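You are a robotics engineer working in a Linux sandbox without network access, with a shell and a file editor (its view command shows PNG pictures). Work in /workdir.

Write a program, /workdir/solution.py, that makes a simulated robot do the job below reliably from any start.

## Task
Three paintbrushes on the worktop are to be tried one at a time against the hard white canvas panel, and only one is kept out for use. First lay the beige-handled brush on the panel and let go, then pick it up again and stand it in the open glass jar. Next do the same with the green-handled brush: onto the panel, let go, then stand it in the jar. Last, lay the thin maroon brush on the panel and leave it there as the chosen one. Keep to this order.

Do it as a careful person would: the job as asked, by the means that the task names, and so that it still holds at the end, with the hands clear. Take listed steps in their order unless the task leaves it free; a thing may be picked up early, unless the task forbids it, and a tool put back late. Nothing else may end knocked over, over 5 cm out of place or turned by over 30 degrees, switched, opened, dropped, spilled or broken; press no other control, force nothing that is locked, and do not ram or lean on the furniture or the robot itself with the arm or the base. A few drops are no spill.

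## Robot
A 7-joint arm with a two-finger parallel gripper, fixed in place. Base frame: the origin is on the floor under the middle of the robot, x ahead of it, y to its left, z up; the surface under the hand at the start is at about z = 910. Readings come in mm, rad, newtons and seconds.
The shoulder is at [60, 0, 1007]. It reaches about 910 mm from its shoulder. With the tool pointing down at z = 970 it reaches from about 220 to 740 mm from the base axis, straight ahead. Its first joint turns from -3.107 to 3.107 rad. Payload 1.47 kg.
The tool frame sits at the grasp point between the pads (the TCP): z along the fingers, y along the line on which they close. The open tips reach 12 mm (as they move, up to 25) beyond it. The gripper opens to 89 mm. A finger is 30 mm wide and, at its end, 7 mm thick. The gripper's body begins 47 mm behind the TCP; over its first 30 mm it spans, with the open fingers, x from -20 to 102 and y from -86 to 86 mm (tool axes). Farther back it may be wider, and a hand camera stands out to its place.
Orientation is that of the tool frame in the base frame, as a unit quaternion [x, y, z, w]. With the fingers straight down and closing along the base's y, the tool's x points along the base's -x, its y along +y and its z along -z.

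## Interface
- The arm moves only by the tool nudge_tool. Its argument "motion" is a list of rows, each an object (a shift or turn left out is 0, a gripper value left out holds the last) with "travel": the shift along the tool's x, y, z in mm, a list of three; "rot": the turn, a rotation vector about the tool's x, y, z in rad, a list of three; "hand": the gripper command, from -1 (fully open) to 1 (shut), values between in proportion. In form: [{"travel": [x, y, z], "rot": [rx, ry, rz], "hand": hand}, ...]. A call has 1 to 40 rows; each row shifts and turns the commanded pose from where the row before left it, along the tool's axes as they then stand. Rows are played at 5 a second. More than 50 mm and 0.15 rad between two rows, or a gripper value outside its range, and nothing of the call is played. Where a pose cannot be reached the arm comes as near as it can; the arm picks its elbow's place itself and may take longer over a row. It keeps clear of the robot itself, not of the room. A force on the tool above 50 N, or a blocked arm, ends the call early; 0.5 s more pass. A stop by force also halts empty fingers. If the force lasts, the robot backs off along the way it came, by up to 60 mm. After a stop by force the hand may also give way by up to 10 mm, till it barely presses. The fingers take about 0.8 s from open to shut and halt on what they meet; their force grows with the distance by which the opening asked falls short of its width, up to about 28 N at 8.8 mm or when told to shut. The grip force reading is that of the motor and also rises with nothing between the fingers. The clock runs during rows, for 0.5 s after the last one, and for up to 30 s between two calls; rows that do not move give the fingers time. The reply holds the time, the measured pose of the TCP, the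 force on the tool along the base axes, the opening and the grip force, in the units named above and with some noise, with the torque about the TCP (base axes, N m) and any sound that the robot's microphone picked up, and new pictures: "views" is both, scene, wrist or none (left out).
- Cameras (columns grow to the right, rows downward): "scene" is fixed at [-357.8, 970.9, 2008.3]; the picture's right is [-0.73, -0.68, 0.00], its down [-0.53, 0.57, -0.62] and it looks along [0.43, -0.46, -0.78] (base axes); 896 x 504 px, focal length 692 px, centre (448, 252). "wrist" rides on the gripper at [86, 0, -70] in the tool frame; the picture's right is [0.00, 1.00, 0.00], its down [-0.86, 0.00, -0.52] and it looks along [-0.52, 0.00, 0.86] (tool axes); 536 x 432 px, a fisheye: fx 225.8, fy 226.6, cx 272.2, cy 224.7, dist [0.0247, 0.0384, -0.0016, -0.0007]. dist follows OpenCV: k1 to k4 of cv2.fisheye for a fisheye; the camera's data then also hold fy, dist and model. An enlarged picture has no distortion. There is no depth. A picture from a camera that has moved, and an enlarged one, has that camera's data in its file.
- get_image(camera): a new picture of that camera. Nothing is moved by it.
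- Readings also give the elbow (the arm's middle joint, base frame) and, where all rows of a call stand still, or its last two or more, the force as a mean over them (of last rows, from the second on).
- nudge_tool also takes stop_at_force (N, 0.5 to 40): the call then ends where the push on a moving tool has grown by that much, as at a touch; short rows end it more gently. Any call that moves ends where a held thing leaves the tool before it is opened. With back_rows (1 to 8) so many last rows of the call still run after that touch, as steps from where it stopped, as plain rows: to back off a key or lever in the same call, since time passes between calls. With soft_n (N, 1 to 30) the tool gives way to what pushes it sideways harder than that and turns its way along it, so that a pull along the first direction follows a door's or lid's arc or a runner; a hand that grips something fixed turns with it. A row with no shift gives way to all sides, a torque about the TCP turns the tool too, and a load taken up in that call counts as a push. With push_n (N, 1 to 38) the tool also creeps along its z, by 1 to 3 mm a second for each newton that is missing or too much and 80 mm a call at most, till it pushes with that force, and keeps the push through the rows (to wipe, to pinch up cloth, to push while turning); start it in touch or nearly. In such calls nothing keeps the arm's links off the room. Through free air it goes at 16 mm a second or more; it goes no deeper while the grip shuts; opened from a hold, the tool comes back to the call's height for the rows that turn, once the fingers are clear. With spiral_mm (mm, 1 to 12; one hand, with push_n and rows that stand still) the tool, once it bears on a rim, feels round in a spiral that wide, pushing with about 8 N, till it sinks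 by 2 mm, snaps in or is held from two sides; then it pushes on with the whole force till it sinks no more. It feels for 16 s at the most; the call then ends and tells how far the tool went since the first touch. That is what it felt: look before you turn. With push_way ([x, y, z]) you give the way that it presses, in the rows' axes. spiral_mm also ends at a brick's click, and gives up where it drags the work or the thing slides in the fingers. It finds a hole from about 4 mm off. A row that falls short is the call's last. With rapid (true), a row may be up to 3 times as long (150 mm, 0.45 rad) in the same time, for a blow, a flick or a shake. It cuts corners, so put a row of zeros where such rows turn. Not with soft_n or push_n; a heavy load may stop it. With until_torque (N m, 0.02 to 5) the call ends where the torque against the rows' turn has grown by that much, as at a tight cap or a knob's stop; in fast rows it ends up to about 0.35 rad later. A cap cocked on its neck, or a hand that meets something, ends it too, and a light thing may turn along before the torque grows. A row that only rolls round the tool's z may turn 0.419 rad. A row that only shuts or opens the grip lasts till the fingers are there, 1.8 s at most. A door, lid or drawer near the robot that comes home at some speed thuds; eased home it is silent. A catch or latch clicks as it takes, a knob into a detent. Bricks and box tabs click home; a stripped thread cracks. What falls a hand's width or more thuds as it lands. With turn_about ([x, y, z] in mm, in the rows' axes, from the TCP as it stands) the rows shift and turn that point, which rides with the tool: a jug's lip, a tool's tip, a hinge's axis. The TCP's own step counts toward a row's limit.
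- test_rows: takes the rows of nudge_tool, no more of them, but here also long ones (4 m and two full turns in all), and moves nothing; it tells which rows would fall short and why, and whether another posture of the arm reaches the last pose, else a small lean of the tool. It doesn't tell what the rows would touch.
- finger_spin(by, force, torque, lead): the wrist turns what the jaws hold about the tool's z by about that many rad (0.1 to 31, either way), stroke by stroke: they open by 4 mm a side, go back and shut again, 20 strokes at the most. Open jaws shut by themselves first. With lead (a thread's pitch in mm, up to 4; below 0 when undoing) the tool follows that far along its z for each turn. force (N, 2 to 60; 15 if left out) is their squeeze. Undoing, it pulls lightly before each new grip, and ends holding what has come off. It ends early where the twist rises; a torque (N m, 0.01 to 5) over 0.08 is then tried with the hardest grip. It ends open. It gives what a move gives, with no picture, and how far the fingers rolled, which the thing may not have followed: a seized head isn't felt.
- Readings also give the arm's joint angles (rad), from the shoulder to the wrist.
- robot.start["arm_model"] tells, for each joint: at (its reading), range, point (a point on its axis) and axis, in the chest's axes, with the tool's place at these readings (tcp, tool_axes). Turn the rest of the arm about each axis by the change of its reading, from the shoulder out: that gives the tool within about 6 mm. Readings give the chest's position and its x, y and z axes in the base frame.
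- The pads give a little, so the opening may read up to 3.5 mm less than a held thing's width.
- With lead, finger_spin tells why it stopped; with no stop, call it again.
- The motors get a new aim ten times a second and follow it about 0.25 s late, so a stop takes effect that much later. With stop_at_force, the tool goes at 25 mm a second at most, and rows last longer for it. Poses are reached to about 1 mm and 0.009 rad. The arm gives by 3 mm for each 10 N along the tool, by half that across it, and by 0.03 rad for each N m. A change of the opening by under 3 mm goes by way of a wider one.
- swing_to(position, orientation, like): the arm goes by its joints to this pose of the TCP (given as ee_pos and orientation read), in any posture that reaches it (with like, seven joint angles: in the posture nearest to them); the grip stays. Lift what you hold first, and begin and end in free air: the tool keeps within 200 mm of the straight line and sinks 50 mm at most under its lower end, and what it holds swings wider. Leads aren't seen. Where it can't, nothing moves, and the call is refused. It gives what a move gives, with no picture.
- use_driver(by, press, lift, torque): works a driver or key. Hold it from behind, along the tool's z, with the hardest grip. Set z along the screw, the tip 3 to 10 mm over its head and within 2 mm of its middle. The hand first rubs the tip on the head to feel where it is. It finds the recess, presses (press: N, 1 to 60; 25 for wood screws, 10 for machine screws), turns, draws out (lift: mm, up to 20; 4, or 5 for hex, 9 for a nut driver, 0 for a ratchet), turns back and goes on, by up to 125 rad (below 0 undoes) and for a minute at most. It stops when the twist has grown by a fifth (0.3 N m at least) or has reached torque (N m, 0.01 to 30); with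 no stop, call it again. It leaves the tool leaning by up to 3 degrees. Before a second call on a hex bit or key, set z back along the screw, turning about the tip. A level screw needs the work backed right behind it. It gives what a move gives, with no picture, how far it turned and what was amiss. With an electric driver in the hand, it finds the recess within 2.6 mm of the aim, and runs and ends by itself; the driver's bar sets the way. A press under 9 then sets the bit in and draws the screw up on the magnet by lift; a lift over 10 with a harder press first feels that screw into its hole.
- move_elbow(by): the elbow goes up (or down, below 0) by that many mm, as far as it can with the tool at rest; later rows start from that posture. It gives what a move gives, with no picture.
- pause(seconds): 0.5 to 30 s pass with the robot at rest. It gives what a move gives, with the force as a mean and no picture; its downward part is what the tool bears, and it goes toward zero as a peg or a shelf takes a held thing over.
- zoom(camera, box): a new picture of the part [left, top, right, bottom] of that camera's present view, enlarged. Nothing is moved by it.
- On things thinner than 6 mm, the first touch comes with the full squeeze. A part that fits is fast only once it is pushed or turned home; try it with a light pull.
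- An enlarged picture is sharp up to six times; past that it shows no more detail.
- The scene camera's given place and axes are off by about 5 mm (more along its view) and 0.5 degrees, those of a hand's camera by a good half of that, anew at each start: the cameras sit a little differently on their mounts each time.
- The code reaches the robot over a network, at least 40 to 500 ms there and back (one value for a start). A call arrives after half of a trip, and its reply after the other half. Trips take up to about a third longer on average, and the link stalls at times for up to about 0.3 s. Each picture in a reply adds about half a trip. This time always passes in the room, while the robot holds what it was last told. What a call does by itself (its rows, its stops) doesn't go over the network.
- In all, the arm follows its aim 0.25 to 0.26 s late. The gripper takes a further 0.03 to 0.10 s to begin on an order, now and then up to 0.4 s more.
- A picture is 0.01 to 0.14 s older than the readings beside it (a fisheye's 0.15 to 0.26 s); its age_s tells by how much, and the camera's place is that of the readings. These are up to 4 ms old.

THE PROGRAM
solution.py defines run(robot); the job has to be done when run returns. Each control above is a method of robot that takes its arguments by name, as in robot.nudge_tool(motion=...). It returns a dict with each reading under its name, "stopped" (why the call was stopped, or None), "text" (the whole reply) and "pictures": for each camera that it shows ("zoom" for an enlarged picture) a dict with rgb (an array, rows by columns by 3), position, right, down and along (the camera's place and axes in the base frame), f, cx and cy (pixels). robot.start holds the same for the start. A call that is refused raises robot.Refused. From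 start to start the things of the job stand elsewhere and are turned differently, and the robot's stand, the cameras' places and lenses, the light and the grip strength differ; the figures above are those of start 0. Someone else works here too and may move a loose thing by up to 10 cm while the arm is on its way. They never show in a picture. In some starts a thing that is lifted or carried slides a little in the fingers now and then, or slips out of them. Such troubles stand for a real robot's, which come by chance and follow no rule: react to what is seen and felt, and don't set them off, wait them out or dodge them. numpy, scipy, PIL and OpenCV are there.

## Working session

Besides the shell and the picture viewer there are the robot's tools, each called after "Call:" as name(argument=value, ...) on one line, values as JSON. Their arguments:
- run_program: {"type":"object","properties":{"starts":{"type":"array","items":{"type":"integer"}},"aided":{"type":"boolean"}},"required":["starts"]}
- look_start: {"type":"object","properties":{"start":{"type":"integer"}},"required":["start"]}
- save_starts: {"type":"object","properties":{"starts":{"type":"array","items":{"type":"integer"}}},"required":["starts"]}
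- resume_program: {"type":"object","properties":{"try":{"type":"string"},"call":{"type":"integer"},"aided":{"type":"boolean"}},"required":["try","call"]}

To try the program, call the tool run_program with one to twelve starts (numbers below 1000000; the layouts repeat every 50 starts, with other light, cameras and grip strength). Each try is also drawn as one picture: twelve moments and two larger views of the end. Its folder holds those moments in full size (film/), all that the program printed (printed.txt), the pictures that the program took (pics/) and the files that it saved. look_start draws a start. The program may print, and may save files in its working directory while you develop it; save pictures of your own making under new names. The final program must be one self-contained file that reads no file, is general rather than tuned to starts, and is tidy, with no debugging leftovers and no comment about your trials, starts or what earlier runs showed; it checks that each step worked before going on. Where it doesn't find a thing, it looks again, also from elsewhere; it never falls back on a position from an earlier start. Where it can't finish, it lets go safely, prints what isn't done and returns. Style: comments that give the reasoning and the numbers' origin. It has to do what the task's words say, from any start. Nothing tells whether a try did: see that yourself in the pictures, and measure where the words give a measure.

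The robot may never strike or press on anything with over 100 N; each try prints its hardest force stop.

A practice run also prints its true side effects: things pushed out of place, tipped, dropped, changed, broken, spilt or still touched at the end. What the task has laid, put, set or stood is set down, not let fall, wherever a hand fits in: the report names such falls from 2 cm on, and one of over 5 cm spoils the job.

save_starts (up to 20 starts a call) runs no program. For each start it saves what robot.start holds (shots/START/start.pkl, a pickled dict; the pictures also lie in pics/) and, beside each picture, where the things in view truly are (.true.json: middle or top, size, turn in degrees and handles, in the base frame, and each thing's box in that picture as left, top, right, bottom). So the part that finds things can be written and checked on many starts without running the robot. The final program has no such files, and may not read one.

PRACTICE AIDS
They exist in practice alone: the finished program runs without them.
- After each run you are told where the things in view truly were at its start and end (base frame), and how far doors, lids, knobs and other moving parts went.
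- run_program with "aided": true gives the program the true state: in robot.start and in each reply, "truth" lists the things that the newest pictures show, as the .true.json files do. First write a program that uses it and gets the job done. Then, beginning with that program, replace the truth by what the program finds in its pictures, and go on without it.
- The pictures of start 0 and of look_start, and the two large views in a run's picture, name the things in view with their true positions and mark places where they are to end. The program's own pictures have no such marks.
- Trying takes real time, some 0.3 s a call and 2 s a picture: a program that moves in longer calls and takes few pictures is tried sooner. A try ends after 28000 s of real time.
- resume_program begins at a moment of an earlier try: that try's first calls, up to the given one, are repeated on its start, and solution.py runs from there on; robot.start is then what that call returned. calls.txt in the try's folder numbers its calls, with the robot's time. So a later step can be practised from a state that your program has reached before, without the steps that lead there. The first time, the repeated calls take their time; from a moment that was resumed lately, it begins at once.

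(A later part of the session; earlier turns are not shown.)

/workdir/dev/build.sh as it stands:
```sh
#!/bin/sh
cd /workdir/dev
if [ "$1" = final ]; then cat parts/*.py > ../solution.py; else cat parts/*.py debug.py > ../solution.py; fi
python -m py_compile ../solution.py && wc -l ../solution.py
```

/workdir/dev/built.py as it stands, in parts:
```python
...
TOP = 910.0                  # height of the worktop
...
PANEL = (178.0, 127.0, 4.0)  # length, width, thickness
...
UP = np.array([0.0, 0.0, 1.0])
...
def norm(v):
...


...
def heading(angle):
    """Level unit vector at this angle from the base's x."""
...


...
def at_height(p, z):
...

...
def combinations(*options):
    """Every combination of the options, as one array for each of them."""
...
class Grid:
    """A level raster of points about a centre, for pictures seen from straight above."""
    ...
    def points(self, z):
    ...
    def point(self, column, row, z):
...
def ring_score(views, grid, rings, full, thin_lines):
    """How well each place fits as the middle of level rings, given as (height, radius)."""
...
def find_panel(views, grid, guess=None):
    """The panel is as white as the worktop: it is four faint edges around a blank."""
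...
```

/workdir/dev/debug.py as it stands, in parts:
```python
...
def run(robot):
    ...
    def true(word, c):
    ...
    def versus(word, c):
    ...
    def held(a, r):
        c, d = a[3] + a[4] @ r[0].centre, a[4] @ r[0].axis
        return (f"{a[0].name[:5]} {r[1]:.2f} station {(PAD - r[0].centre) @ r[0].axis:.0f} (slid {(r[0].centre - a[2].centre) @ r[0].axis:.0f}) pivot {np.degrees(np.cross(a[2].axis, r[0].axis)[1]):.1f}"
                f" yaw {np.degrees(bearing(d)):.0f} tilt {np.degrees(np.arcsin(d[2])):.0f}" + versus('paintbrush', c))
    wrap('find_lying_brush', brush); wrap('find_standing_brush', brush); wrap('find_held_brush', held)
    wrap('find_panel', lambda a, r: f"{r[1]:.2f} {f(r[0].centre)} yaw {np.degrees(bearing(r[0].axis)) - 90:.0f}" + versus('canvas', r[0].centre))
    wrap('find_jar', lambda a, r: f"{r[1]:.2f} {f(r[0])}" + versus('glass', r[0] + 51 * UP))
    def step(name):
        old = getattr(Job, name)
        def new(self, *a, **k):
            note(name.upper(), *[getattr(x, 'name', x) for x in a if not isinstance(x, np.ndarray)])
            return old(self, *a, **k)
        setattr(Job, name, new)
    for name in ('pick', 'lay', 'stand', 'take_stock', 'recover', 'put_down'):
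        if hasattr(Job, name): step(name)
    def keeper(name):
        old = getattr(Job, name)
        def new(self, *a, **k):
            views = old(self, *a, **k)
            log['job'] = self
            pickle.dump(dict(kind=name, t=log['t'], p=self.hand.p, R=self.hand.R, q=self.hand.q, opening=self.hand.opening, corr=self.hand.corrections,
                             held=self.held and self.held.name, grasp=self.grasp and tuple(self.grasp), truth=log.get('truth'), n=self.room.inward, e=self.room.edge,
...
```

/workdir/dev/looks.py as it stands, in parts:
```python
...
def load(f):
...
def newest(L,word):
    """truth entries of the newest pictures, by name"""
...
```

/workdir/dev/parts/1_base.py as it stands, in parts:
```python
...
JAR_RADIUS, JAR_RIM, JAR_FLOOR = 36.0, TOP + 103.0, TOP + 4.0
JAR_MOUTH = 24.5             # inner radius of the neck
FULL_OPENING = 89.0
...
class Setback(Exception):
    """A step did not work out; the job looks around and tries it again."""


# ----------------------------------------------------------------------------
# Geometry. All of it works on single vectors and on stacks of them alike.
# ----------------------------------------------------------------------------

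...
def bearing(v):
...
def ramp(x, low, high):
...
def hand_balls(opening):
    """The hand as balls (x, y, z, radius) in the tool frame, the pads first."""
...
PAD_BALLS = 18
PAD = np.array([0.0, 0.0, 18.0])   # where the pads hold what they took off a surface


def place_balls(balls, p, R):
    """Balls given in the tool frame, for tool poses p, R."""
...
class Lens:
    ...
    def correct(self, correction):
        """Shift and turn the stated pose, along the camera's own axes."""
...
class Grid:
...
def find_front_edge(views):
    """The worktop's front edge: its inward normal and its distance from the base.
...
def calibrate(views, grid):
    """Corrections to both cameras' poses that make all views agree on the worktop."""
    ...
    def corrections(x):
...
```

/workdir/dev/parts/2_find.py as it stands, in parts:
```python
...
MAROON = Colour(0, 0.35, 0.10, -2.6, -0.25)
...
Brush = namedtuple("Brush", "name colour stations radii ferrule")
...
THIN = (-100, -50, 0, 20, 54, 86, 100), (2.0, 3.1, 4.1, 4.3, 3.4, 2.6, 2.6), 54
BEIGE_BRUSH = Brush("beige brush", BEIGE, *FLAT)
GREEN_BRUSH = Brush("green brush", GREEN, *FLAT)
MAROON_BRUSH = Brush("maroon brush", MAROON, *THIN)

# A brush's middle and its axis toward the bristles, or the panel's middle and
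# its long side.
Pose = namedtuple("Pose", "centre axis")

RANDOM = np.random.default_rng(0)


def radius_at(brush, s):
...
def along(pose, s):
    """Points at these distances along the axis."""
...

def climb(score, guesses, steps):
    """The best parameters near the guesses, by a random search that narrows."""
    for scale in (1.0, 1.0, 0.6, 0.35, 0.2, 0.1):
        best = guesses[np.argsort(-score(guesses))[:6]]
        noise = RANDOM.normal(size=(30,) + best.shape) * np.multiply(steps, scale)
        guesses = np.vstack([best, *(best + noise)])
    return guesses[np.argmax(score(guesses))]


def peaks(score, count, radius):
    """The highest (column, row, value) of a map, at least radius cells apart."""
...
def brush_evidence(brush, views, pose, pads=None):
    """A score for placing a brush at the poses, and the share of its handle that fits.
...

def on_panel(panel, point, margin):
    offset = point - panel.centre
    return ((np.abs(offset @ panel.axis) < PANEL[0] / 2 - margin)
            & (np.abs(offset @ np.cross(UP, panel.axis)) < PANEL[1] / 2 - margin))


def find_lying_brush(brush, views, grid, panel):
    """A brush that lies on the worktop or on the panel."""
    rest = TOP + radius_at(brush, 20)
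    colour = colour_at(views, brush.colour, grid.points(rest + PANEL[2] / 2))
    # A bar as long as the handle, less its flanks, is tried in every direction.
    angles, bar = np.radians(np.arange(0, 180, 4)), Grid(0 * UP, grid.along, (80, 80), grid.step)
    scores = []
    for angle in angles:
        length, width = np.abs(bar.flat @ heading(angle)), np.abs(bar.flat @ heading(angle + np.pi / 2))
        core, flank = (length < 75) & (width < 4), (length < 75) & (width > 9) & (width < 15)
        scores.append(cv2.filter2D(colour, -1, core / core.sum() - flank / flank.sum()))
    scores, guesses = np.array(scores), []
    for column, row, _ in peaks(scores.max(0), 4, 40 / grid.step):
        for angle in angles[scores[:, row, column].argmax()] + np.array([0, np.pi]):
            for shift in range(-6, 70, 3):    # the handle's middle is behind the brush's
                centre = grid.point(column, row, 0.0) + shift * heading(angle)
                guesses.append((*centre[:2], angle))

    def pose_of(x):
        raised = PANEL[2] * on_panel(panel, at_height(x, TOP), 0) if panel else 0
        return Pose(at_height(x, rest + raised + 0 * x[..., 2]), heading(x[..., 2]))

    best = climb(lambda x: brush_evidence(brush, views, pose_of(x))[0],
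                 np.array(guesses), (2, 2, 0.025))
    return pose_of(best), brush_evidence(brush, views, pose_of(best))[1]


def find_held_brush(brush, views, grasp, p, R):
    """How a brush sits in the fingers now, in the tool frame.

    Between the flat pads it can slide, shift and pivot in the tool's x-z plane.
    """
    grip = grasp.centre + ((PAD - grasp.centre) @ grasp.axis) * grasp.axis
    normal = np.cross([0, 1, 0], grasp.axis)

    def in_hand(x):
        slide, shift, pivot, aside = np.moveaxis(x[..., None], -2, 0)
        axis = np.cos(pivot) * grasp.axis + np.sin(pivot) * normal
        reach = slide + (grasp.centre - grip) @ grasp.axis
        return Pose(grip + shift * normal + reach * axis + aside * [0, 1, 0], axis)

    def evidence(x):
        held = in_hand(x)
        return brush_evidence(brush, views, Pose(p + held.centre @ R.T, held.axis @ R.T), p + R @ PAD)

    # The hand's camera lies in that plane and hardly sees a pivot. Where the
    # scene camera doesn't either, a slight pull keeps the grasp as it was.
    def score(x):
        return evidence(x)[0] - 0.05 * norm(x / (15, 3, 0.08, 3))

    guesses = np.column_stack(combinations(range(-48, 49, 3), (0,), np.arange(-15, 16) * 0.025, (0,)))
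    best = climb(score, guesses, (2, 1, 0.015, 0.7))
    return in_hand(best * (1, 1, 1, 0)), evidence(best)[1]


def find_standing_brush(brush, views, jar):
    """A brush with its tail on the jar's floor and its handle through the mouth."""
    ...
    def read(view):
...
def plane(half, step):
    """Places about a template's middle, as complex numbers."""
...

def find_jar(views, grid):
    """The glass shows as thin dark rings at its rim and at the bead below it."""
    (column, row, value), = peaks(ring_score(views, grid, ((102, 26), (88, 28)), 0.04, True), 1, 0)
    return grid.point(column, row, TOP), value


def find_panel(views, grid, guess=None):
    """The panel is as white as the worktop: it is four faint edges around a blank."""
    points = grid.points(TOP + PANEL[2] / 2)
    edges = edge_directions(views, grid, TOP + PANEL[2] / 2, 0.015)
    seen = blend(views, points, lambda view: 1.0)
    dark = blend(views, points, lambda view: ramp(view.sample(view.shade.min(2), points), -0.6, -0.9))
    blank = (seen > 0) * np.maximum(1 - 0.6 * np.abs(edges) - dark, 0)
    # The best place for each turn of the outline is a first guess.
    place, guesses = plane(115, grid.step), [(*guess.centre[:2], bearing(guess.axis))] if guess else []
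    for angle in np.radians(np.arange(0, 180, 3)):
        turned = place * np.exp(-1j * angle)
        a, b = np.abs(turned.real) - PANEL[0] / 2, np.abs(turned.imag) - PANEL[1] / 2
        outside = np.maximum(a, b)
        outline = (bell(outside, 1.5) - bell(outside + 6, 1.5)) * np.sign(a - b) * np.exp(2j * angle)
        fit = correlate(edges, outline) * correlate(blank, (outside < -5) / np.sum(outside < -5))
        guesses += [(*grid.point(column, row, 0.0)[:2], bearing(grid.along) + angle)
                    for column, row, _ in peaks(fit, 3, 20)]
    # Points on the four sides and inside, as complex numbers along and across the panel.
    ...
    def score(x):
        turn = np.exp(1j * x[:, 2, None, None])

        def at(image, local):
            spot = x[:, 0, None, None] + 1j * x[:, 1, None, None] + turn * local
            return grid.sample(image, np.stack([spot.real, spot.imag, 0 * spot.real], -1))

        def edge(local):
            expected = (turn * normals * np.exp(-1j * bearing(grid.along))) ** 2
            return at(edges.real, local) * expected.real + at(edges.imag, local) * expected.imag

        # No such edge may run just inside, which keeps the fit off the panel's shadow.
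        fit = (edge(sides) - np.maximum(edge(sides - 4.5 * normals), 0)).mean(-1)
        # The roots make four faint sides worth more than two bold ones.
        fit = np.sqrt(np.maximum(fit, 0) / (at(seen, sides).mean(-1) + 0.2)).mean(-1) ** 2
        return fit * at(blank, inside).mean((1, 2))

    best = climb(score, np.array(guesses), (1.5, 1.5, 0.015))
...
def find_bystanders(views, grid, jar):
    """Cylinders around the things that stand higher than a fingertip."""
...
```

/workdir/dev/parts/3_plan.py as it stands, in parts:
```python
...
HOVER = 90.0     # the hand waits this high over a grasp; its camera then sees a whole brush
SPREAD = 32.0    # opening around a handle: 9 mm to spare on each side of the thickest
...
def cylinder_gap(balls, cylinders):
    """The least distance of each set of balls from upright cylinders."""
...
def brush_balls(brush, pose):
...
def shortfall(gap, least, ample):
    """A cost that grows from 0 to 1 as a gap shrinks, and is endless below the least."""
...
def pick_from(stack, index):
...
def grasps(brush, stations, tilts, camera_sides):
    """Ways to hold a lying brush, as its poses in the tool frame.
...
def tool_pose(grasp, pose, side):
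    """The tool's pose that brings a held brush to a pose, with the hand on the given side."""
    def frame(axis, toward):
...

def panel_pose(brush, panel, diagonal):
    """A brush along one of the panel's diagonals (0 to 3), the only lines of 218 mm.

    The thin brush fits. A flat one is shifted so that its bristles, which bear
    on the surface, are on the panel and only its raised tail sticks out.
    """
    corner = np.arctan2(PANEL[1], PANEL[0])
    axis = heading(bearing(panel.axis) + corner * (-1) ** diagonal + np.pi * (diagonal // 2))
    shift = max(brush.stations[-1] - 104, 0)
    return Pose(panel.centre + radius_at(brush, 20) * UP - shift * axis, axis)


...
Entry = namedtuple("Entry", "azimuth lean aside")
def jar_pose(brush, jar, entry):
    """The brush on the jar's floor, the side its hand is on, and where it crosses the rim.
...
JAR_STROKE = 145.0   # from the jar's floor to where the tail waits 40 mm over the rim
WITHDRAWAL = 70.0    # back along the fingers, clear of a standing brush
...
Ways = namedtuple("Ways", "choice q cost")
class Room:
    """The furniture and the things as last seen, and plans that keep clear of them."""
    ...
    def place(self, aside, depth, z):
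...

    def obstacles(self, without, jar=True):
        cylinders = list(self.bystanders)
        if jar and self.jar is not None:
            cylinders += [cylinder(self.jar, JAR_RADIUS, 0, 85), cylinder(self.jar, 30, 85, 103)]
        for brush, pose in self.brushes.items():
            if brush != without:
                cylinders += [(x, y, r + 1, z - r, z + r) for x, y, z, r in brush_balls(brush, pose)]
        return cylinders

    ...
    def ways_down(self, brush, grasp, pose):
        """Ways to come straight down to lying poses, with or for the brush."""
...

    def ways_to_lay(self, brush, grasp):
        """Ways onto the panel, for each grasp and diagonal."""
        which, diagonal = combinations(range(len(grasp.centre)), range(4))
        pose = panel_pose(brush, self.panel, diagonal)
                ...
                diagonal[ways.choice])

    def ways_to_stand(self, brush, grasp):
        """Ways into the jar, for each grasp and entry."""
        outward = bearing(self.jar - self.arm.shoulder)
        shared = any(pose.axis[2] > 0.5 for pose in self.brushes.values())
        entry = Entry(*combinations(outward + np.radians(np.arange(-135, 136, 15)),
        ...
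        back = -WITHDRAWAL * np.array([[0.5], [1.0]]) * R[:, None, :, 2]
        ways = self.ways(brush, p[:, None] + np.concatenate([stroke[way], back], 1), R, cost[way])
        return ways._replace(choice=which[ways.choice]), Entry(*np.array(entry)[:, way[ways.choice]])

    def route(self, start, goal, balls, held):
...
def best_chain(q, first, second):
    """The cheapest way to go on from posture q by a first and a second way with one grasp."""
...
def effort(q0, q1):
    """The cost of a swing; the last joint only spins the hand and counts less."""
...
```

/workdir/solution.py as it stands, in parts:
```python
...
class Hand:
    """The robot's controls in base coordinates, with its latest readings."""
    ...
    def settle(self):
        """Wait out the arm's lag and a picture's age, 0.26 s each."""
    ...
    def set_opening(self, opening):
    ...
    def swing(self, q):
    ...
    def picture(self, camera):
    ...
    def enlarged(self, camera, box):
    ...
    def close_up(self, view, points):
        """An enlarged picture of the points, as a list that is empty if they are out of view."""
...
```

View /workdir/dev/m.png

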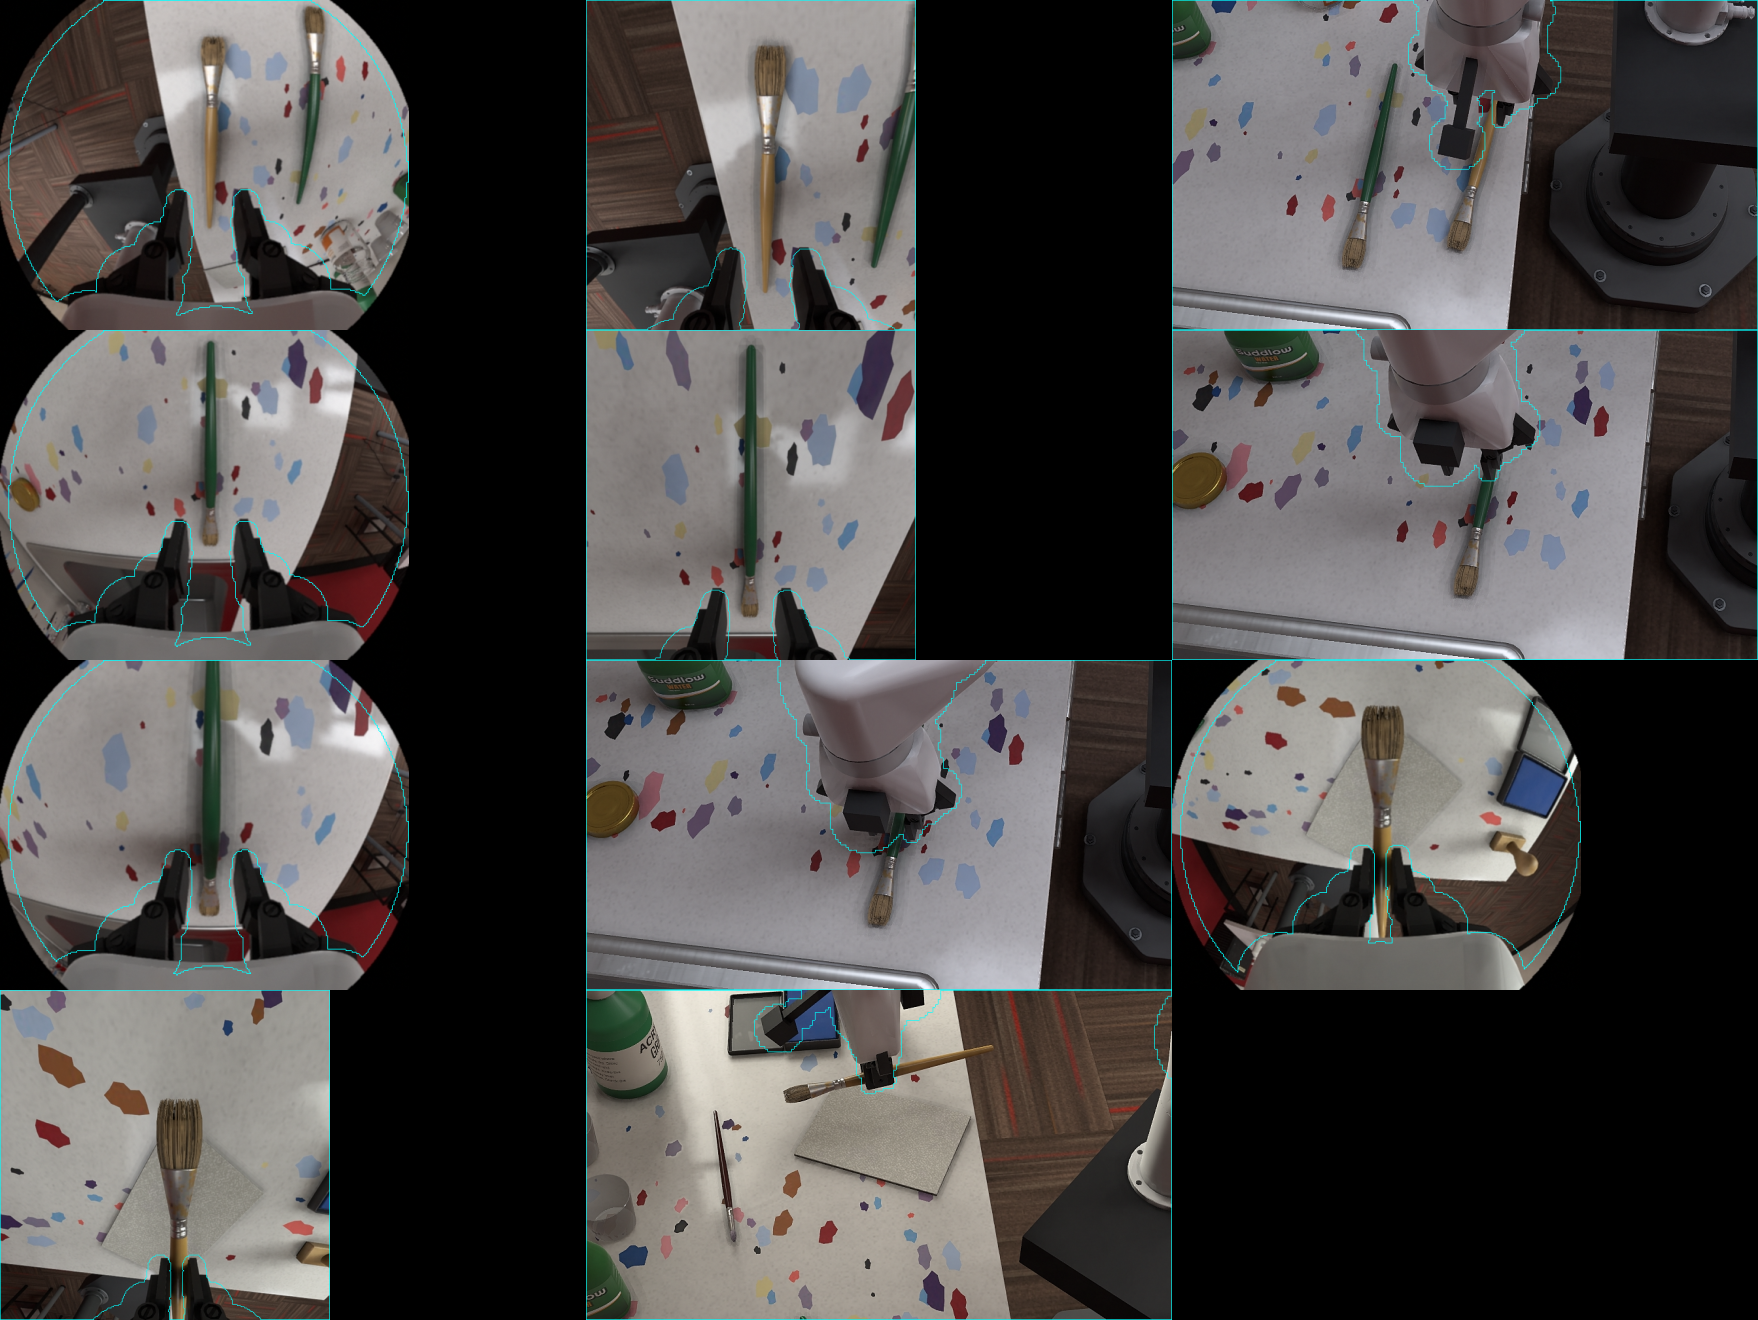

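```bash
cd /workdir/dev; python - <<'E'
f='parts/2_find.py';s=open(f).read()
a=s.index('    scores, guesses = np.array(scores), []');b=s.index('def find_held_brush')
s=s[:a]+'''    scores = np.array(scores)
    lines = [(*grid.point(column, row, 0.0)[:2], angles[scores[:, row, column].argmax()])
             for column, row, _ in peaks(scores.max(0), 4, 40 / grid.step)]

    def pose_of(x):
        raised = PANEL[2] * on_panel(panel, at_height(x, TOP), 0)
        return Pose(at_height(x, rest + raised), heading(x[..., 2]))

    # The first pass settles the line; the second, the place on it and the way round.
    for _ in range(2):
        guesses = [np.add(line, shift * heading(line[2]) + flip * UP)
                   for line in lines for shift in range(-90, 91, 3) for flip in (0, np.pi)]
        best = climb(lambda x: brush_evidence(brush, views, pose_of(x))[0],
                     np.array(guesses), (2, 2, 0.025))
        lines = [best]
    return pose_of(best), brush_evidence(brush, views, pose_of(best))[1]


'''+s[b:]
s=s.replace('''    guesses = np.column_stack(combinations(range(-48, 49, 3), (0,), np.arange(-15, 16) * 0.025, (0,)))
    best = climb(score, guesses, (2, 1, 0.015, 0.7))
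''','''    # The grasp as it was is refined first, then weighed against slides and pivots.
    best = climb(score, np.zeros((1, 4)), (2, 1, 0.015, 0.7))
    changes = combinations(range(-48, 49, 3), (0,), np.arange(-15, 16) * 0.025, (0,))
    best = climb(score, best + np.column_stack(changes), (2, 1, 0.015, 0.7))
''')
open(f,'w').write(s)
E
time python t22.py '/workdir/runs/00[78]*'
```

```text
007_start0
   L b0.87(-2,2) b0.73(-2,2) b0.92(-3,1) b0.87(-1,-0) b0.88(-1,-0) g0.90(-1,1) g0.81(-1,2) g0.91(-0,0) g0.89(0,1) g0.86(1,-0) m0.74(2,0) m0.61(3,0) m0.93(1,1) 
   H | b0.73(-2,0,p-1) b0.82(-2,-0,p0) b0.82(-3,-2,p1) | b0.89(-3,1,p-0) b0.82(-0,-1,p1) | g0.90(-0,1,p-1) g0.90(-1,3,p-1) g0.89(-0,3,p-1) | g0.76(-0,3,p1) g0.76(0,0,p2) | m0.84(5,-2,p-1) m0.91(8,2,p-6) m0.90(1,3,p-3) 
008_start1
   L b0.78(1,-1) b0.67(2,-0) b0.88(0,1) b0.91(-1,1) b0.82(-1,1) g0.90(1,0) g0.86(-1,0) 
   H | b0.49(2,1,p1) b0.67(1,-1,p0) b0.71(-1,-2,p-1) | b0.81(-5,1,p0) b0.80(-1,0,p1) | g0.88(-1,5,p-4) g0.87(-2,1,p-0) g0.87(-2,0,p-0) g0.85(-1,0,p1) g0.86(-2,2,p0) g0.87(-2,1,p-0) g0.92(-2,2,p0) 
008_start10
   L b0.83(-1,-2) b0.71(0,-0) 
   H | b0.66(-0,1,p-0) b0.55(-0,0,p-1) b0.61(-0,-1,p-1) 
008_start2
   L b0.87(-2,0) b0.76(-2,0) b0.89(-1,-0) b0.86(-2,0) b0.75(-2,-0) b0.82(-2,-2) b0.83(0,-0) b0.90(-0,-1) 
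   H | b0.66(-1,-0,p2) b0.76(-2,-1,p0) b0.79(-2,0,p0) | b0.89(-1,1,p0) b0.79(-0,-1,p1) 
008_start4
   L b0.91(0,1) b0.92(0,1) b0.80(0,1) b0.92(0,1) b0.76(0,2) b0.92(-1,-0) b0.94(-2,-1) b0.86(-2,-1) g0.90(-1,0) g0.78(-1,0) g0.91(-2,-1) 
   H | b0.81(2,3,p-1) b0.82(1,3,p-0) b0.81(2,2,p-0) | b0.89(-7,-0,p-2) b0.89(-3,0,p1) | g0.82(-0,4,p-1) g0.87(-3,1,p0) g0.86(-2,0,p0) 
008_start6
   L b0.91(-1,-0) b0.88(-1,-1) 
   H | b0.81(-1,0,p-1) b0.92(0,0,p-1) b0.79(-1,-1,p-1) b0.85(-1,1,p-0) b0.89(-1,-1,p-1) 
008_start7
   L b0.93(-1,1) b0.86(-1,1) b0.92(-2,1) b0.94(-1,0) b0.93(-0,1) 
   H | b0.80(-1,1,p-0) b0.80(-2,1,p-0) b0.76(-1,0,p-0) | b0.89(0,2,p0) b0.92(-2,-1,p1) 
real	1m13.605s
user	1m9.536s
sys	0m1.231s
```

```bash
cd /workdir/dev; cat > t25.py <<'E'
from looks import *
for d in sorted(glob.glob(sys.argv[1])):
    out=d.split('/')[-1]+': P ';oj='   J '
    txt=open(d+'/log.txt' if glob.glob(d+'/log.txt') else d+'/printed.txt').read()
    for f in sorted(glob.glob(d+'/look*.pkl'))[1:]:
        tag=f[-10:-4];seg=txt.split(tag)[1].split('look')[0]
        if ' panel ' in seg:
            L=load(f);x=newest(L,'canvas')[0];c=np.array(x['centre'])
            if S.norm((L['p']-c)[:2])>100: continue
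            u=np.cross(S.UP,L['n']);g=S.Grid(c+[20,-30,0],u,(230,230),1.5)
            for V in (L['V'],[v for v in L['V'] if v.fisheye or v.camera=='scene']):
                P,sc=S.find_panel(V,g);out+='%.2f(%.0f)'%(sc,S.norm((P.centre-c)[:2]))
            out+='  '
        if ' jar ' in seg:
            L=load(f);x=newest(L,'glass')[0];c=np.array(x['centre']);u=np.cross(S.UP,L['n']);g=S.Grid(c,u,(170,170),1.5)
            for V in [L['V']]+[[v] for v in L['V']]:
                m=S.ring_score(V,g,((102,26),(88,28)),0.04,True);near=S.norm((g.points(0)-c)[...,:2])
                (a,b,s),=S.peaks(m*(near<12),1,0)
                oj+='%.2f/%.2f(%.0f) '%(s,(m*(near>20)).max(),S.norm((g.point(a,b,0)-c)[:2]))
            oj+=tag[4:]+'\n     '
    print(out);print(oj,flush=True)
E
python t25.py '/workdir/runs/00[78]*'
```

```text
007_start0: P 0.23(2)0.26(2)  0.20(3)0.20(3)  0.23(2)0.24(2)  0.23(2)0.27(2)  0.24(3)0.26(3)  0.24(2)0.27(2)  0.29(2)0.33(2)  0.30(2)0.33(2)  0.30(3)0.32(3)  
   J 0.48/0.11(1) 0.24/0.11(3) 0.45/0.11(1) 0.36/0.20(1) 10
     0.25/0.11(1) 0.16/0.09(1) 0.19/0.09(1) 0.25/0.21(3) 11
     0.37/0.11(1) 0.19/0.11(3) 0.38/0.10(1) 0.22/0.20(6) 21
     0.18/0.15(3) 0.10/0.09(3) 0.10/0.11(3) 0.24/0.20(3) 22
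     
008_start1: P 0.23(1)0.25(2)  0.20(1)0.18(1)  0.24(1)0.22(0)  0.23(3)0.25(4)  0.19(3)0.20(3)  0.21(4)0.23(3)  0.20(4)0.22(4)  
   J 0.28/0.14(3) 0.00/0.06(11) 0.01/0.08(11) 0.29/0.16(3) 10
     0.12/0.10(2) 0.03/0.10(11) 0.04/0.10(9) 0.25/0.16(2) 11
     
008_start10: P 0.21(3)0.22(4)  
   J 
008_start2: P 0.27(3)0.30(3)  0.28(3)0.30(3)  0.25(4)0.26(4)  
   J 0.46/0.15(4) 0.39/0.16(3) 0.39/0.17(3) 0.41/0.18(5) 13
     
008_start4: P 0.28(2)0.30(2)  0.22(2)0.22(2)  0.24(2)0.24(2)  0.24(3)0.27(3)  0.23(3)0.26(3)  0.24(1)0.24(1)  
   J 0.33/0.15(3) 0.00/0.07(12) 0.00/0.08(12) 0.33/0.16(3) 13
     0.15/0.09(5) 0.07/0.13(11) 0.08/0.12(11) 0.26/0.11(3) 14
     
008_start6: P 0.18(4)0.21(4)  0.16(2)0.20(2)  
   J 
008_start7: P 0.24(3)0.27(3)  0.21(3)0.24(2)  0.26(3)0.27(3)  
   J 0.32/0.23(1) 0.26/0.18(1) 0.28/0.20(1) 0.00/0.08(11) 10
     
```

```bash
cd /workdir/dev; cp parts/5_job.py old_5_job.py; cat > parts/5_job.py <<'E'


# ----------------------------------------------------------------------------
# The job
# ----------------------------------------------------------------------------

# Least scores at which a thing counts as seen: about half of a clear sighting.
BRUSH_SEEN, PANEL_SEEN, JAR_SEEN = 0.3, 0.15, 0.18
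TOUCH = 3.0      # N; six times the noise of the force reading
REACH = 130.0    # around a thing's last place: it may have been moved by 100 mm
PATIENCE = 6     # setbacks in a row before the job is given up

# Grasps as stations, tilts in degrees and camera sides. For the jar, the fingers
# have to stay above its rim, and the camera has to look toward the tail.
LAY_GRASPS = (-25, 0, 20, 32), (0, -20, 20), (1, -1)
JAR_GRASPS = (20, 33, 46), (20, 35, 45), (1,)


def box_around(centre, half, height):
    """The corners of a box that stands on a point."""
    return centre + np.column_stack(combinations((-half, half), (-half, half), (0, height)))


def shift_between(brush, a, b):
    """How far the ends of a brush are apart in two poses."""
    ends = [brush.stations[0], brush.stations[-1]]
    return norm(along(a, ends) - along(b, ends)).max()


def stack(*poses):
    return Pose(*map(np.array, zip(*poses)))


class Job:
    def __init__(self, robot):
        self.robot, self.hand = robot, Hand(robot)
        first = [self.hand.view(name, robot.start["pictures"][name]) for name in ("scene", "wrist")]
        self.scene = first[0]
        self.room = Room(self.hand.arm, *find_front_edge(first))
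        # The part of the worktop that the arm reaches, and a little beyond its edge.
        self.worktop = Grid(self.room.place(0, 290, TOP), self.room.along, (640, 330), 1.5)
        self.calibrated = False
        self.held = self.grasp = None
        self.laid = None         # the brush last let go of on the panel
        self.tried = set()       # the brushes that were then seen to lie there
        self.places = []         # where brushes were taken from: level spots for a brush
        self.setbacks = 0        # since the last step that worked
        # A point of free air that a straight line leads to; at first, above all things.
        self.refuge = at_height(self.hand.p, max(self.hand.p[2], TOP + 290))

    # -- Getting about -------------------------------------------------------

    def balls(self):
        balls = hand_balls(self.hand.opening)
        return np.vstack([balls, brush_balls(self.held, self.grasp)]) if self.held else balls

    def take_best(self, ways, cost):
        """Swing to the start of the cheapest way that can be got to, and return its index."""
        # After a setback some chance is mixed in, so that the same way isn't tried again.
        cost = cost + RANDOM.uniform(0, 0.5 * self.setbacks, len(cost))
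        for k in np.argsort(cost)[:min(np.isfinite(cost).sum(), 8)]:
            route = self.room.route(self.hand.q, ways.q[k], self.balls(), self.held)
            if route is None:
                continue
            self.refuge = None
            try:
                for q in route:
                    self.hand.swing(q)
                    self.check_grip()
                    if self.hand.stopped:
                        raise Setback(f"the arm was stopped on its way ({self.hand.stopped})")
            except self.robot.Refused:
                continue
            self.hand.settle()
            self.refuge = self.hand.p
            return k
        raise Setback("no free way for the arm")

    def glide(self, p, R=None):
        """A move through free air."""
        stopped = self.hand.glide(p, R)
        self.check_grip()
        if stopped or norm(self.hand.p - p) > 6:
            raise Setback(f"the hand fell short of its aim ({self.hand.stopped})")

    def leave(self, shift):
        self.refuge = self.hand.p + shift
        self.glide(self.refuge)

    def feel(self, p, way, early):
        """Creep on to p along `way`. Something has to stop the hand within `early` mm of it."""
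        touched = False
        # 3 mm rows while far off; the 1 mm rows keep a touch under 10 N despite the lag.
        for aim, step in ((p - 9 * way, 3.0), (p + 14 * way, 1.0)):
            while not touched and (aim - self.hand.p) @ way > 3:
                start = self.hand.p
                touched = self.hand.glide(aim - max((aim - start) @ way - 110, 0) * way,
                                          step=step, touch=TOUCH)
                self.check_grip()
                if not touched and (self.hand.p - start) @ way < 1:
                    raise Setback("the arm can't go on")
        short = (p - self.hand.p) @ way
        if not touched or short > early:
            raise Setback(f"a touch came {short:.0f} mm early" if touched else "no surface is felt")

    def check_grip(self):
        # Even the thin handle keeps the fingers 4 mm apart.
        if self.held and self.hand.opening < 2.5:
            name, self.held = self.held.name, None
            raise Setback(f"the {name} has slipped out of the fingers")

    # -- Looking -------------------------------------------------------------

    def view_from(self, aside, depth):
        """Go to where the hand's camera looks down on this part of the worktop."""
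        room, p = self.room, self.room.place(aside, depth, TOP + 285)
        # Turned outward as the arm is, and tilted to make up for the camera's slant.
        R = (Rotation.from_euler("z", bearing(room.inward) + aside / 900)
             * Rotation.from_euler("x", np.pi) * Rotation.from_euler("y", 0.42)).as_matrix()
        gap = room.gap(place_balls(self.balls(), p, R), room.obstacles(self.held))
        ways = room.ways(self.held, p[None, None], R[None], shortfall(gap[None], 15, 25))
        self.take_best(ways, ways.cost + effort(self.hand.q, ways.q))

    def survey(self, offset):
        """Pictures of the whole worktop, taken along a zigzag."""
        hand, room, views = self.hand, self.room, []
        stations = [(-360, 130), (-216, 250), (-72, 110), (72, 270), (216, 110), (360, 230)]
        if hand.p @ room.along > 0:
            stations.reverse()
        for k, (aside, depth) in enumerate(stations):
            try:
                self.view_from(aside + offset, depth - offset)
            except Setback as reason:
                print("A viewpoint is left out:", reason)
            if not self.held and hand.opening < 80 and hand.p[2] > TOP + 270:
                hand.set_opening(FULL_OPENING)    # out of the camera's way
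            views += [hand.picture("wrist"), hand.enlarged("wrist", (134, 50, 410, 326))]
            # The scene camera gets each part of the worktop while the arm is off it.
            part = room.place(stations[(k + 3) % 6][0], 300, TOP)
            views += hand.close_up(self.scene, box_around(part, 200, 220))
        if not self.calibrated:
            sharp = [view for view in views if not view.fisheye]
            hand.corrections, self.calibrated = calibrate(sharp, self.worktop), True
            for view in views + [self.scene]:
                view.correct(hand.corrections[view.camera])
        return views

    def look(self, centre, height=0):
        """New pictures of a place from both cameras."""
        wide = self.hand.picture("wrist")
        views = [wide, *self.hand.close_up(self.scene, box_around(centre, 170, height))]
        if height:    # the jar's thin rim needs the hand's camera enlarged too
            views += self.hand.close_up(wide, box_around(centre + 80 * UP, 70, 80))
        return views

    def near(self, centre, half):
        return Grid(centre, self.room.along, (half + REACH,) * 2, 1.5)

    def take_stock(self):
        """Find all things; where one isn't seen, look again from other places."""
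        room, grid = self.room, self.worktop
        for offset in (0, 50, -40):
            views = self.survey(offset)
            panel, panel_score = find_panel(views, grid, room.panel)
            jar, jar_score = find_jar(views, grid, room.jar)
            seen, brushes = {"panel": panel_score > PANEL_SEEN, "jar": jar_score > JAR_SEEN}, {}
            for brush in BRUSHES:
                if brush != self.held:
                    brushes[brush], score = max(find_lying_brush(brush, views, grid, panel),
                                                find_standing_brush(brush, views, jar),
                                                key=lambda found: found[1])
                    seen[brush.name] = score > BRUSH_SEEN
            if all(seen.values()):
                room.panel, room.jar, room.brushes = panel, jar, brushes
                room.bystanders = find_bystanders(views, grid, jar)
                return
        raise Lost("can't find the " + " and the ".join(name for name in seen if not seen[name]))

    def see_panel(self, views):
        """Update the panel's place, and return how far its corners have moved."""
        old = self.room.panel
        panel, score = find_panel(views, self.near(old.centre, 100), old)
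        if score < PANEL_SEEN:
            raise Setback("the panel isn't in sight")
        # The panel looks the same turned end for end; this keeps the diagonals' numbers.
        self.room.panel = panel._replace(axis=panel.axis * np.copysign(1, panel.axis @ old.axis))
        return norm(panel.centre - old.centre) + 109 * norm(self.room.panel.axis - old.axis)

    def see_jar(self, views):
        """Update the jar and what stands in it, and return how far it has moved."""
        room, old = self.room, self.room.jar
        jar, score = find_jar(views, self.near(old, 40), old)
        if score < JAR_SEEN:
            raise Setback("the jar isn't in sight")
        room.jar = jar
        for brush, pose in room.brushes.items():
            if stands(pose):
                new, score = find_standing_brush(brush, views, jar)
                carried = pose._replace(centre=pose.centre + jar - old)
                room.brushes[brush] = new if score > BRUSH_SEEN else carried
        return norm(jar - old)

    def see_lying(self, brush, views):
        """Update a lying brush's place, and return how far its ends have moved."""
        old = self.room.brushes[brush]
        pose, score = find_lying_brush(brush, views, self.near(old.centre, 100), self.room.panel)
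        if score < BRUSH_SEEN:
            raise Setback(f"the {brush.name} isn't in sight")
        self.room.brushes[brush] = pose
        return shift_between(brush, old, pose)

    def see_standing(self, brush, views):
        self.room.brushes[brush], score = find_standing_brush(brush, views, self.room.jar)
        if score < BRUSH_SEEN:
            raise Setback(f"the {brush.name} isn't seen in the jar")

    def see_held(self, views):
        """Update the grasp, and return how far the brush's ends have moved in the hand."""
        self.check_grip()
        old = self.grasp
        grasp, score = find_held_brush(self.held, views, old, self.hand.p, self.hand.R)
        if score < BRUSH_SEEN:
            raise Setback(f"the {self.held.name} isn't seen in the fingers")
        self.grasp = grasp
        return shift_between(self.held, old, grasp)

    # -- Taking and placing --------------------------------------------------

    def pick(self, brush, options, onward):
        """Take a lying brush by the grasp that best suits the ways onward()."""
        hand, room = self.hand, self.room
        hand.set_opening(SPREAD)
        for _ in range(4):
            ways = room.ways_down(brush, options, room.brushes[brush])
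            best = self.take_best(ways, best_chain(hand.q, ways, onward()))
            grasp = pick_from(options, ways.choice[best])
            # Look from above and again just short of it; plan anew if it has been moved.
            for height in (25, 15):
                if self.see_lying(brush, self.look(room.brushes[brush].centre)) > 25:
                    break
                p, R = tool_pose(grasp, room.brushes[brush], UP)
                self.glide(p + height * UP, R)
            else:
                break
            self.glide(self.refuge)
        else:
            raise Setback(f"the {brush.name} doesn't stay in place")
        self.feel(p, -UP, 8)
        self.glide(hand.p + 1.0 * UP)
        hand.set_opening(0)
        # The opening may read up to 3.5 mm less than the handle is thick.
        if abs(hand.opening - 2 * radius_at(brush, station(grasp))) > 4.5:
            raise Setback(f"the fingers didn't close on the {brush.name}")
        pose = room.brushes.pop(brush)
        self.places.append(pose)
        self.held, self.grasp = brush, Pose((pose.centre - hand.p) @ hand.R, pose.axis @ hand.R)
        self.leave(HOVER * UP)
        self.see_held(self.look(pose.centre + HOVER * UP))

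    def release(self, pose):
        self.room.brushes[self.held], self.held = pose, None
        self.hand.set_opening(SPREAD)

    def lower(self, pose, height):
        """Bring the held brush to this height over a lying pose; from 0, lay it down."""
        p, R = tool_pose(self.grasp, pose, UP)
        self.glide(p + max(height, 15) * UP, R)
        if not height:
            self.feel(p, -UP, 15)
            self.release(pose)
            self.leave(HOVER * UP)

    def put_aside(self):
        """Lay the held brush back where a brush has lain before."""
        places = stack(*self.places)
        ways, which = self.room.ways_to_lay(self.held, stack(self.grasp), places)
        best = self.take_best(ways, ways.cost + effort(self.hand.q, ways.q))
        self.lower(pick_from(places, which[best]), 0)

    # -- The steps -----------------------------------------------------------

    def try_on_panel(self, brush):
        """Lay a brush on the panel, let go, and look where it lies."""
        hand, room = self.hand, self.room
        then = np.zeros(4) if brush == MAROON_BRUSH else room.costs_to_jar(brush, JAR_GRASPS)

        def onward(options):
            ways, diagonals = room.ways_to_lay(brush, options, panel_pose(brush, room.panel))
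            return ways._replace(cost=ways.cost + then[diagonals]), diagonals

        if not self.held:
            options = grasps(brush, *LAY_GRASPS)
            self.pick(brush, options, lambda: onward(options)[0])
        for _ in range(4):
            ways, diagonals = onward(stack(self.grasp))
            diagonal = diagonals[self.take_best(ways, ways.cost + effort(hand.q, ways.q))]
            for height in (25, 0):
                views = self.look(room.panel.centre)
                if max(self.see_held(views), self.see_panel(views)) > 25:
                    break
                self.lower(pick_from(panel_pose(brush, room.panel), diagonal), height)
            else:
                break
            self.glide(self.refuge)
        else:
            raise Setback("the panel doesn't stay in place")
        self.laid = brush
        views = self.look(room.panel.centre)
        self.see_panel(views)
        self.see_lying(brush, views)
        if not room.on_panel(brush):
            raise Setback(f"the {brush.name} doesn't lie well on the panel")

    def stand_in_jar(self, brush):
        """Stand a brush in the jar, let go, and see that it stands there."""
        hand, room = self.hand, self.room
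        if not self.held:
            options = grasps(brush, *JAR_GRASPS)
            self.pick(brush, options, lambda: room.ways_to_stand(brush, options)[0])
        for _ in range(4):
            ways, entries = room.ways_to_stand(brush, stack(self.grasp))
            best = self.take_best(ways, ways.cost + effort(hand.q, ways.q))
            for height in (JAR_STROKE - 15, JAR_STROKE - 30):
                views = self.look(room.jar, 330)
                if max(self.see_held(views), self.see_jar(views)) > 20:
                    break
                pose, side, _ = jar_pose(brush, room.jar, Entry(*np.array(entries)[:, best]))
                p, R = tool_pose(self.grasp, pose, side)
                self.glide(p + height * pose.axis, R)
            else:
                break
            self.glide(self.refuge)
        else:
            raise Setback("the jar doesn't stay in place")
        self.feel(p, -pose.axis, 25)
        self.check_in_jar(self.look(room.jar, 240))
        self.release(pose)
        self.leave(-WITHDRAWAL * hand.R[:, 2])
        self.see_standing(brush, self.look(room.jar, 240))

    def check_in_jar(self, views):
        """Before letting go: the jar hasn't gone elsewhere and the handle is in its mouth."""
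        hand, room = self.hand, self.room
        jar, score = find_jar(views, self.near(room.jar, 40), room.jar)
        self.see_held(views)
        centre, axis = hand.p + hand.R @ self.grasp.centre, hand.R @ self.grasp.axis
        at_rim = centre + (JAR_RIM - centre[2]) / axis[2] * axis
        if norm((at_rim - (jar if score > JAR_SEEN else room.jar))[:2]) > JAR_MOUTH + 5:
            raise Setback(f"the {self.held.name} has missed the jar")

    def check_all(self):
        """Take the hand clear and see that everything is still as it was left."""
        room = self.room
        self.view_from(np.clip((room.jar + room.panel.centre) @ room.along / 2, -250, 250), 110)
        views = self.look(room.jar, 240)
        for brush in BRUSHES[:2]:
            self.see_standing(brush, views)
        views = self.look(room.panel.centre)
        self.see_panel(views)
        self.see_lying(MAROON_BRUSH, views)

    def steps_left(self):
        """What is still to do, in the task's order, going by what was last seen."""
        room, steps = self.room, []
        if self.laid and room.on_panel(self.laid):
            self.tried.add(self.laid)
        for brush in BRUSHES:
            chosen = brush == MAROON_BRUSH
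            if brush not in self.tried or chosen and not room.on_panel(brush):
                steps.append((self.try_on_panel, brush, "laid on the panel"))
            if not chosen and not (brush in room.brushes and stands(room.brushes[brush])):
                steps.append((self.stand_in_jar, brush, "stood in the jar"))
        return steps

    # -- Setbacks ------------------------------------------------------------

    def back_out(self):
        if not self.held and self.hand.opening < SPREAD - 3:
            self.hand.set_opening(SPREAD)
        if self.refuge is not None:
            self.hand.glide(self.refuge)
        self.check_grip()

    def recover(self):
        """Get into free air and find all things anew."""
        self.back_out()
        if self.held and self.setbacks % 2 == 0:    # twice no luck: take it afresh
            self.put_aside()
        self.take_stock()

    def give_up(self):
        """Leave the hand empty and clear."""
        for _ in range(3):
            try:
                self.back_out()
                if self.held:
                    self.put_aside()
                return self.view_from(0, 110)
            except (Setback, self.robot.Refused):
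                self.setbacks += 1
        if self.held:
            # With no way to a known spot, it is set down on whatever is below.
            start = self.hand.p
            self.hand.glide(at_height(start, TOP), step=8.0, touch=TOUCH)
            self.hand.set_opening(SPREAD)
            self.hand.glide(start)

    def run(self):
        fresh = False
        for _ in range(8 * PATIENCE):
            try:
                if not fresh:
                    self.recover()
                    fresh = True
                for step, brush, _ in self.steps_left()[:1]:
                    step(brush)
                    self.setbacks = 0
                if not self.steps_left():
                    self.check_all()
                if not self.steps_left():
                    print("Done: two brushes stand in the jar, the maroon one lies on the panel.")
                    return
            except (Setback, self.robot.Refused) as reason:
                print("Setback:", reason)
                self.setbacks, fresh = self.setbacks + 1, False
                if self.setbacks == PATIENCE or isinstance(reason, Lost):
                    break
        self.give_up()
        left = [f"the {brush.name} isn't {aim}" for _, brush, aim in self.steps_left()]
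        print("Not done:", "; ".join(left) or "the result couldn't be confirmed")


def run(robot):
    Job(robot).run()
E
python - <<'E'
f='parts/1_base.py';s=open(f).read()
s=s.replace('''looks around and tries it again."""
''','''looks around and tries it again."""


class Lost(Setback):
    """A thing is nowhere to be seen, from any side."""
''')
open(f,'w').write(s)
f='parts/2_find.py';s=open(f).read()
s=s.replace('''MAROON_BRUSH = Brush("maroon brush", MAROON, *THIN)
''','''MAROON_BRUSH = Brush("maroon brush", MAROON, *THIN)
BRUSHES = BEIGE_BRUSH, GREEN_BRUSH, MAROON_BRUSH    # in the task's order
''')
s=s.replace('''RANDOM = np.random.default_rng(0)
''','''RANDOM = np.random.default_rng(0)
STAY = 0.05    # added to a score where the thing was last seen, as it is mostly still there
''')
s=s.replace('''def find_jar(views, grid):
    """The glass shows as thin dark rings at its rim and at the bead below it."""
    (column, row, value), = peaks(ring_score(views, grid, ((102, 26), (88, 28)), 0.04, True), 1, 0)
''','''def find_jar(views, grid, last=None):
    """The glass shows as thin dark rings at its rim and at the bead below it."""
    score = ring_score(views, grid, ((102, 26), (88, 28)), 0.04, True)
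    if last is not None:
        score += STAY * (norm(grid.points(TOP) - last) < 10)
    (column, row, value), = peaks(score, 1, 0)
''')
s=s.replace("def find_panel(views, grid, guess=None):","def find_panel(views, grid, last=None):")
s=s.replace("    place, guesses = plane(115, grid.step), [(*guess.centre[:2], bearing(guess.axis))] if guess else []\n",
"    place = plane(115, grid.step)\n    guesses = [(*last.centre[:2], bearing(last.axis))] if last else []\n")
s=s.replace('''        return fit * at(blank, inside).mean((1, 2))
''','''        stays = last and ((norm(x[:, :2] - last.centre[:2]) < 10)
                          & (np.abs(heading(x[:, 2]) @ last.axis) > 0.995))
        return fit * at(blank, inside).mean((1, 2)) + (STAY * stays if last else 0)
''')
s=s.replace('''def climb(score''','''def stands(pose):
    return pose.axis[2] > 0.5


def station(grasp):
    """Where on a brush the pads are, for its pose in the tool frame."""
    return ((PAD - grasp.centre) * grasp.axis).sum(-1)


def climb(score''')
s=s.replace("grip = grasp.centre + ((PAD - grasp.centre) @ grasp.axis) * grasp.axis","grip = grasp.centre + station(grasp) * grasp.axis")
s=s.replace("reach = slide + (grasp.centre - grip) @ grasp.axis","reach = slide - station(grasp)")
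s=s.replace("def on_panel(","def over_panel(").replace("* on_panel(panel","* over_panel(panel")
open(f,'w').write(s)
f='parts/3_plan.py';s=open(f).read()
s=s.replace('''def panel_pose(brush, panel, diagonal):
    """A brush along one of the panel's diagonals (0 to 3), the only lines of 218 mm.
''','''def panel_pose(brush, panel):
    """A brush along each of the panel's diagonals, both ways: the only lines of 218 mm.
''').replace("    axis = heading(bearing(panel.axis) + corner * (-1) ** diagonal + np.pi * (diagonal // 2))\n",
"    axis = heading(bearing(panel.axis) + np.array([corner, -corner, np.pi + corner, np.pi - corner]))\n")
a=s.index('    def ways_to_lay');b=s.index('    def ways_to_stand')
s=s[:a]+'''    def ways_to_lay(self, brush, grasp, poses):
        """Ways to lay the brush down, for each grasp and pose, and the pose of each."""
        which, where = combinations(range(len(grasp.centre)), range(len(poses.centre)))
        grasp, pose = pick_from(grasp, which), pick_from(poses, where)
        ways = self.ways_down(brush, grasp, pose)
        # Upright fingers near the brush's balance point, 15 mm from its middle, hold it best.
        cost = (3 * shortfall(cylinder_gap(brush_balls(brush, pose), self.obstacles(brush)), 2, 25)
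                + 1.5 * np.abs(grasp.axis[:, 2]) + 0.004 * np.abs(station(grasp) - 15))
        return Ways(which[ways.choice], ways.q, ways.cost + cost[ways.choice]), where[ways.choice]

'''+s[b:]
s=s.replace('''"""Ways into the jar, for each grasp and entry."""''','''"""Ways into the jar, for each grasp and entry, and the entry of each."""''')
s=s.replace("shared = any(pose.axis[2] > 0.5 for pose in self.brushes.values())","shared = any(stands(pose) for pose in self.brushes.values())")
s=s.replace('''        ways = self.ways(brush, p[:, None] + np.concatenate([stroke[way], back], 1), R, cost[way])
        return ways._replace(choice=which[ways.choice]), Entry(*np.array(entry)[:, way[ways.choice]])
''','''        # The hand's picture ends at a slope of 0.42 to the fingers; the mouth should be in it.
        ahead = along(grasp, [brush.stations[0] - 40])[:, 0] - CAMERA
        awkward = 1.5 * ramp(ahead[:, 0] / ahead[:, 2], 0.3, 0.55) + 0.004 * station(grasp)
        ways = self.ways(brush, p[:, None] + np.concatenate([stroke[way], back], 1), R,
                         cost[way] + awkward[which])
        return ways._replace(choice=which[ways.choice]), Entry(*np.array(entry)[:, way[ways.choice]])

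    def costs_to_jar(self, brush, choices):
        """For each diagonal of the panel, the cost of going on from there to the jar."""
        options, poses = grasps(brush, *choices), panel_pose(brush, self.panel)
        onward, _ = self.ways_to_stand(brush, options)
        return np.array([best_chain(None, self.ways_down(brush, options, pick_from(poses, k)),
                                    onward).min(initial=20) for k in range(4)])
''')
s=s.replace('''    def obstacles(self, without''','''    def on_panel(self, brush):
        """Whether the brush lies there with all of it over the panel but its very ends."""
        pose = self.brushes.get(brush)
        return (pose is not None and not stands(pose)
                and over_panel(self.panel, along(pose, [-75, 85]), 0).all())

    def obstacles(self, without''')
open(f,'w').write(s)
f='parts/1_base.py';s=open(f).read()
s=s.replace('''where the pads hold what they took off a surface
''','''where the pads hold what they took off a surface
CAMERA = np.array([86.0, 0.0, -70.0])
''')
open(f,'w').write(s)
f='debug.py';s=open(f).read()
s=s.replace("for name in ('pick', 'lay', 'stand', 'take_stock', 'recover', 'put_down'):","for name in ('try_on_panel', 'stand_in_jar', 'take_stock', 'put_aside', 'check_all', 'give_up'):")
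s=s.replace('''        return (f"{a[0].name[:5]} {r[1]:.2f} station''','''        x = true('paintbrush', c); tr = ''
        if x is not None:
            ct = (np.array(x['centre']) - a[3]) @ a[4]; tr = f" TRUE-in-hand {f(ct, 1)}"
        return (f"{a[0].name[:5]} {r[1]:.2f} station''').replace('''" + versus('paintbrush', c))''','''" + versus('paintbrush', c) + tr)''')
open(f,'w').write(s)
E
grep -n "RANDOM" parts/*.py | head; ./build.sh; python -m pyflakes ../solution.py 2>&1 | head
```

```text
parts/2_find.py:30:RANDOM = np.random.default_rng(0)
parts/2_find.py:56:        noise = RANDOM.normal(size=(30,) + best.shape) * np.multiply(steps, scale)
parts/3_plan.py:235:            lift = (RANDOM.uniform(0, 250, (count, 1, 1)) * UP
parts/3_plan.py:236:                    + RANDOM.normal(0, 25 * stops, (count, 1, 3)) * [1, 1, 0])
parts/3_plan.py:237:            q = start + t * (goal - start) + arch * RANDOM.normal(0, 0.1 * stops, (count, 1, 7))
parts/5_job.py:60:        cost = cost + RANDOM.uniform(0, 0.5 * self.setbacks, len(cost))
1598 ../solution.py
python3.13: No module named pyflakes
```

```bash
cd /workdir/dev; python - <<'E'
f='parts/5_job.py';s=open(f).read()
s=s.replace("        self.places.append(pose)\n","        self.places.append(pose)\n        self.laid = None\n")
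s=s.replace("""{brush.name} isn't {aim}\"""","""{brush.name} is still to be {aim}\"""")
open(f,'w').write(s)
E
./build.sh
```

```text
1599 ../solution.py
```

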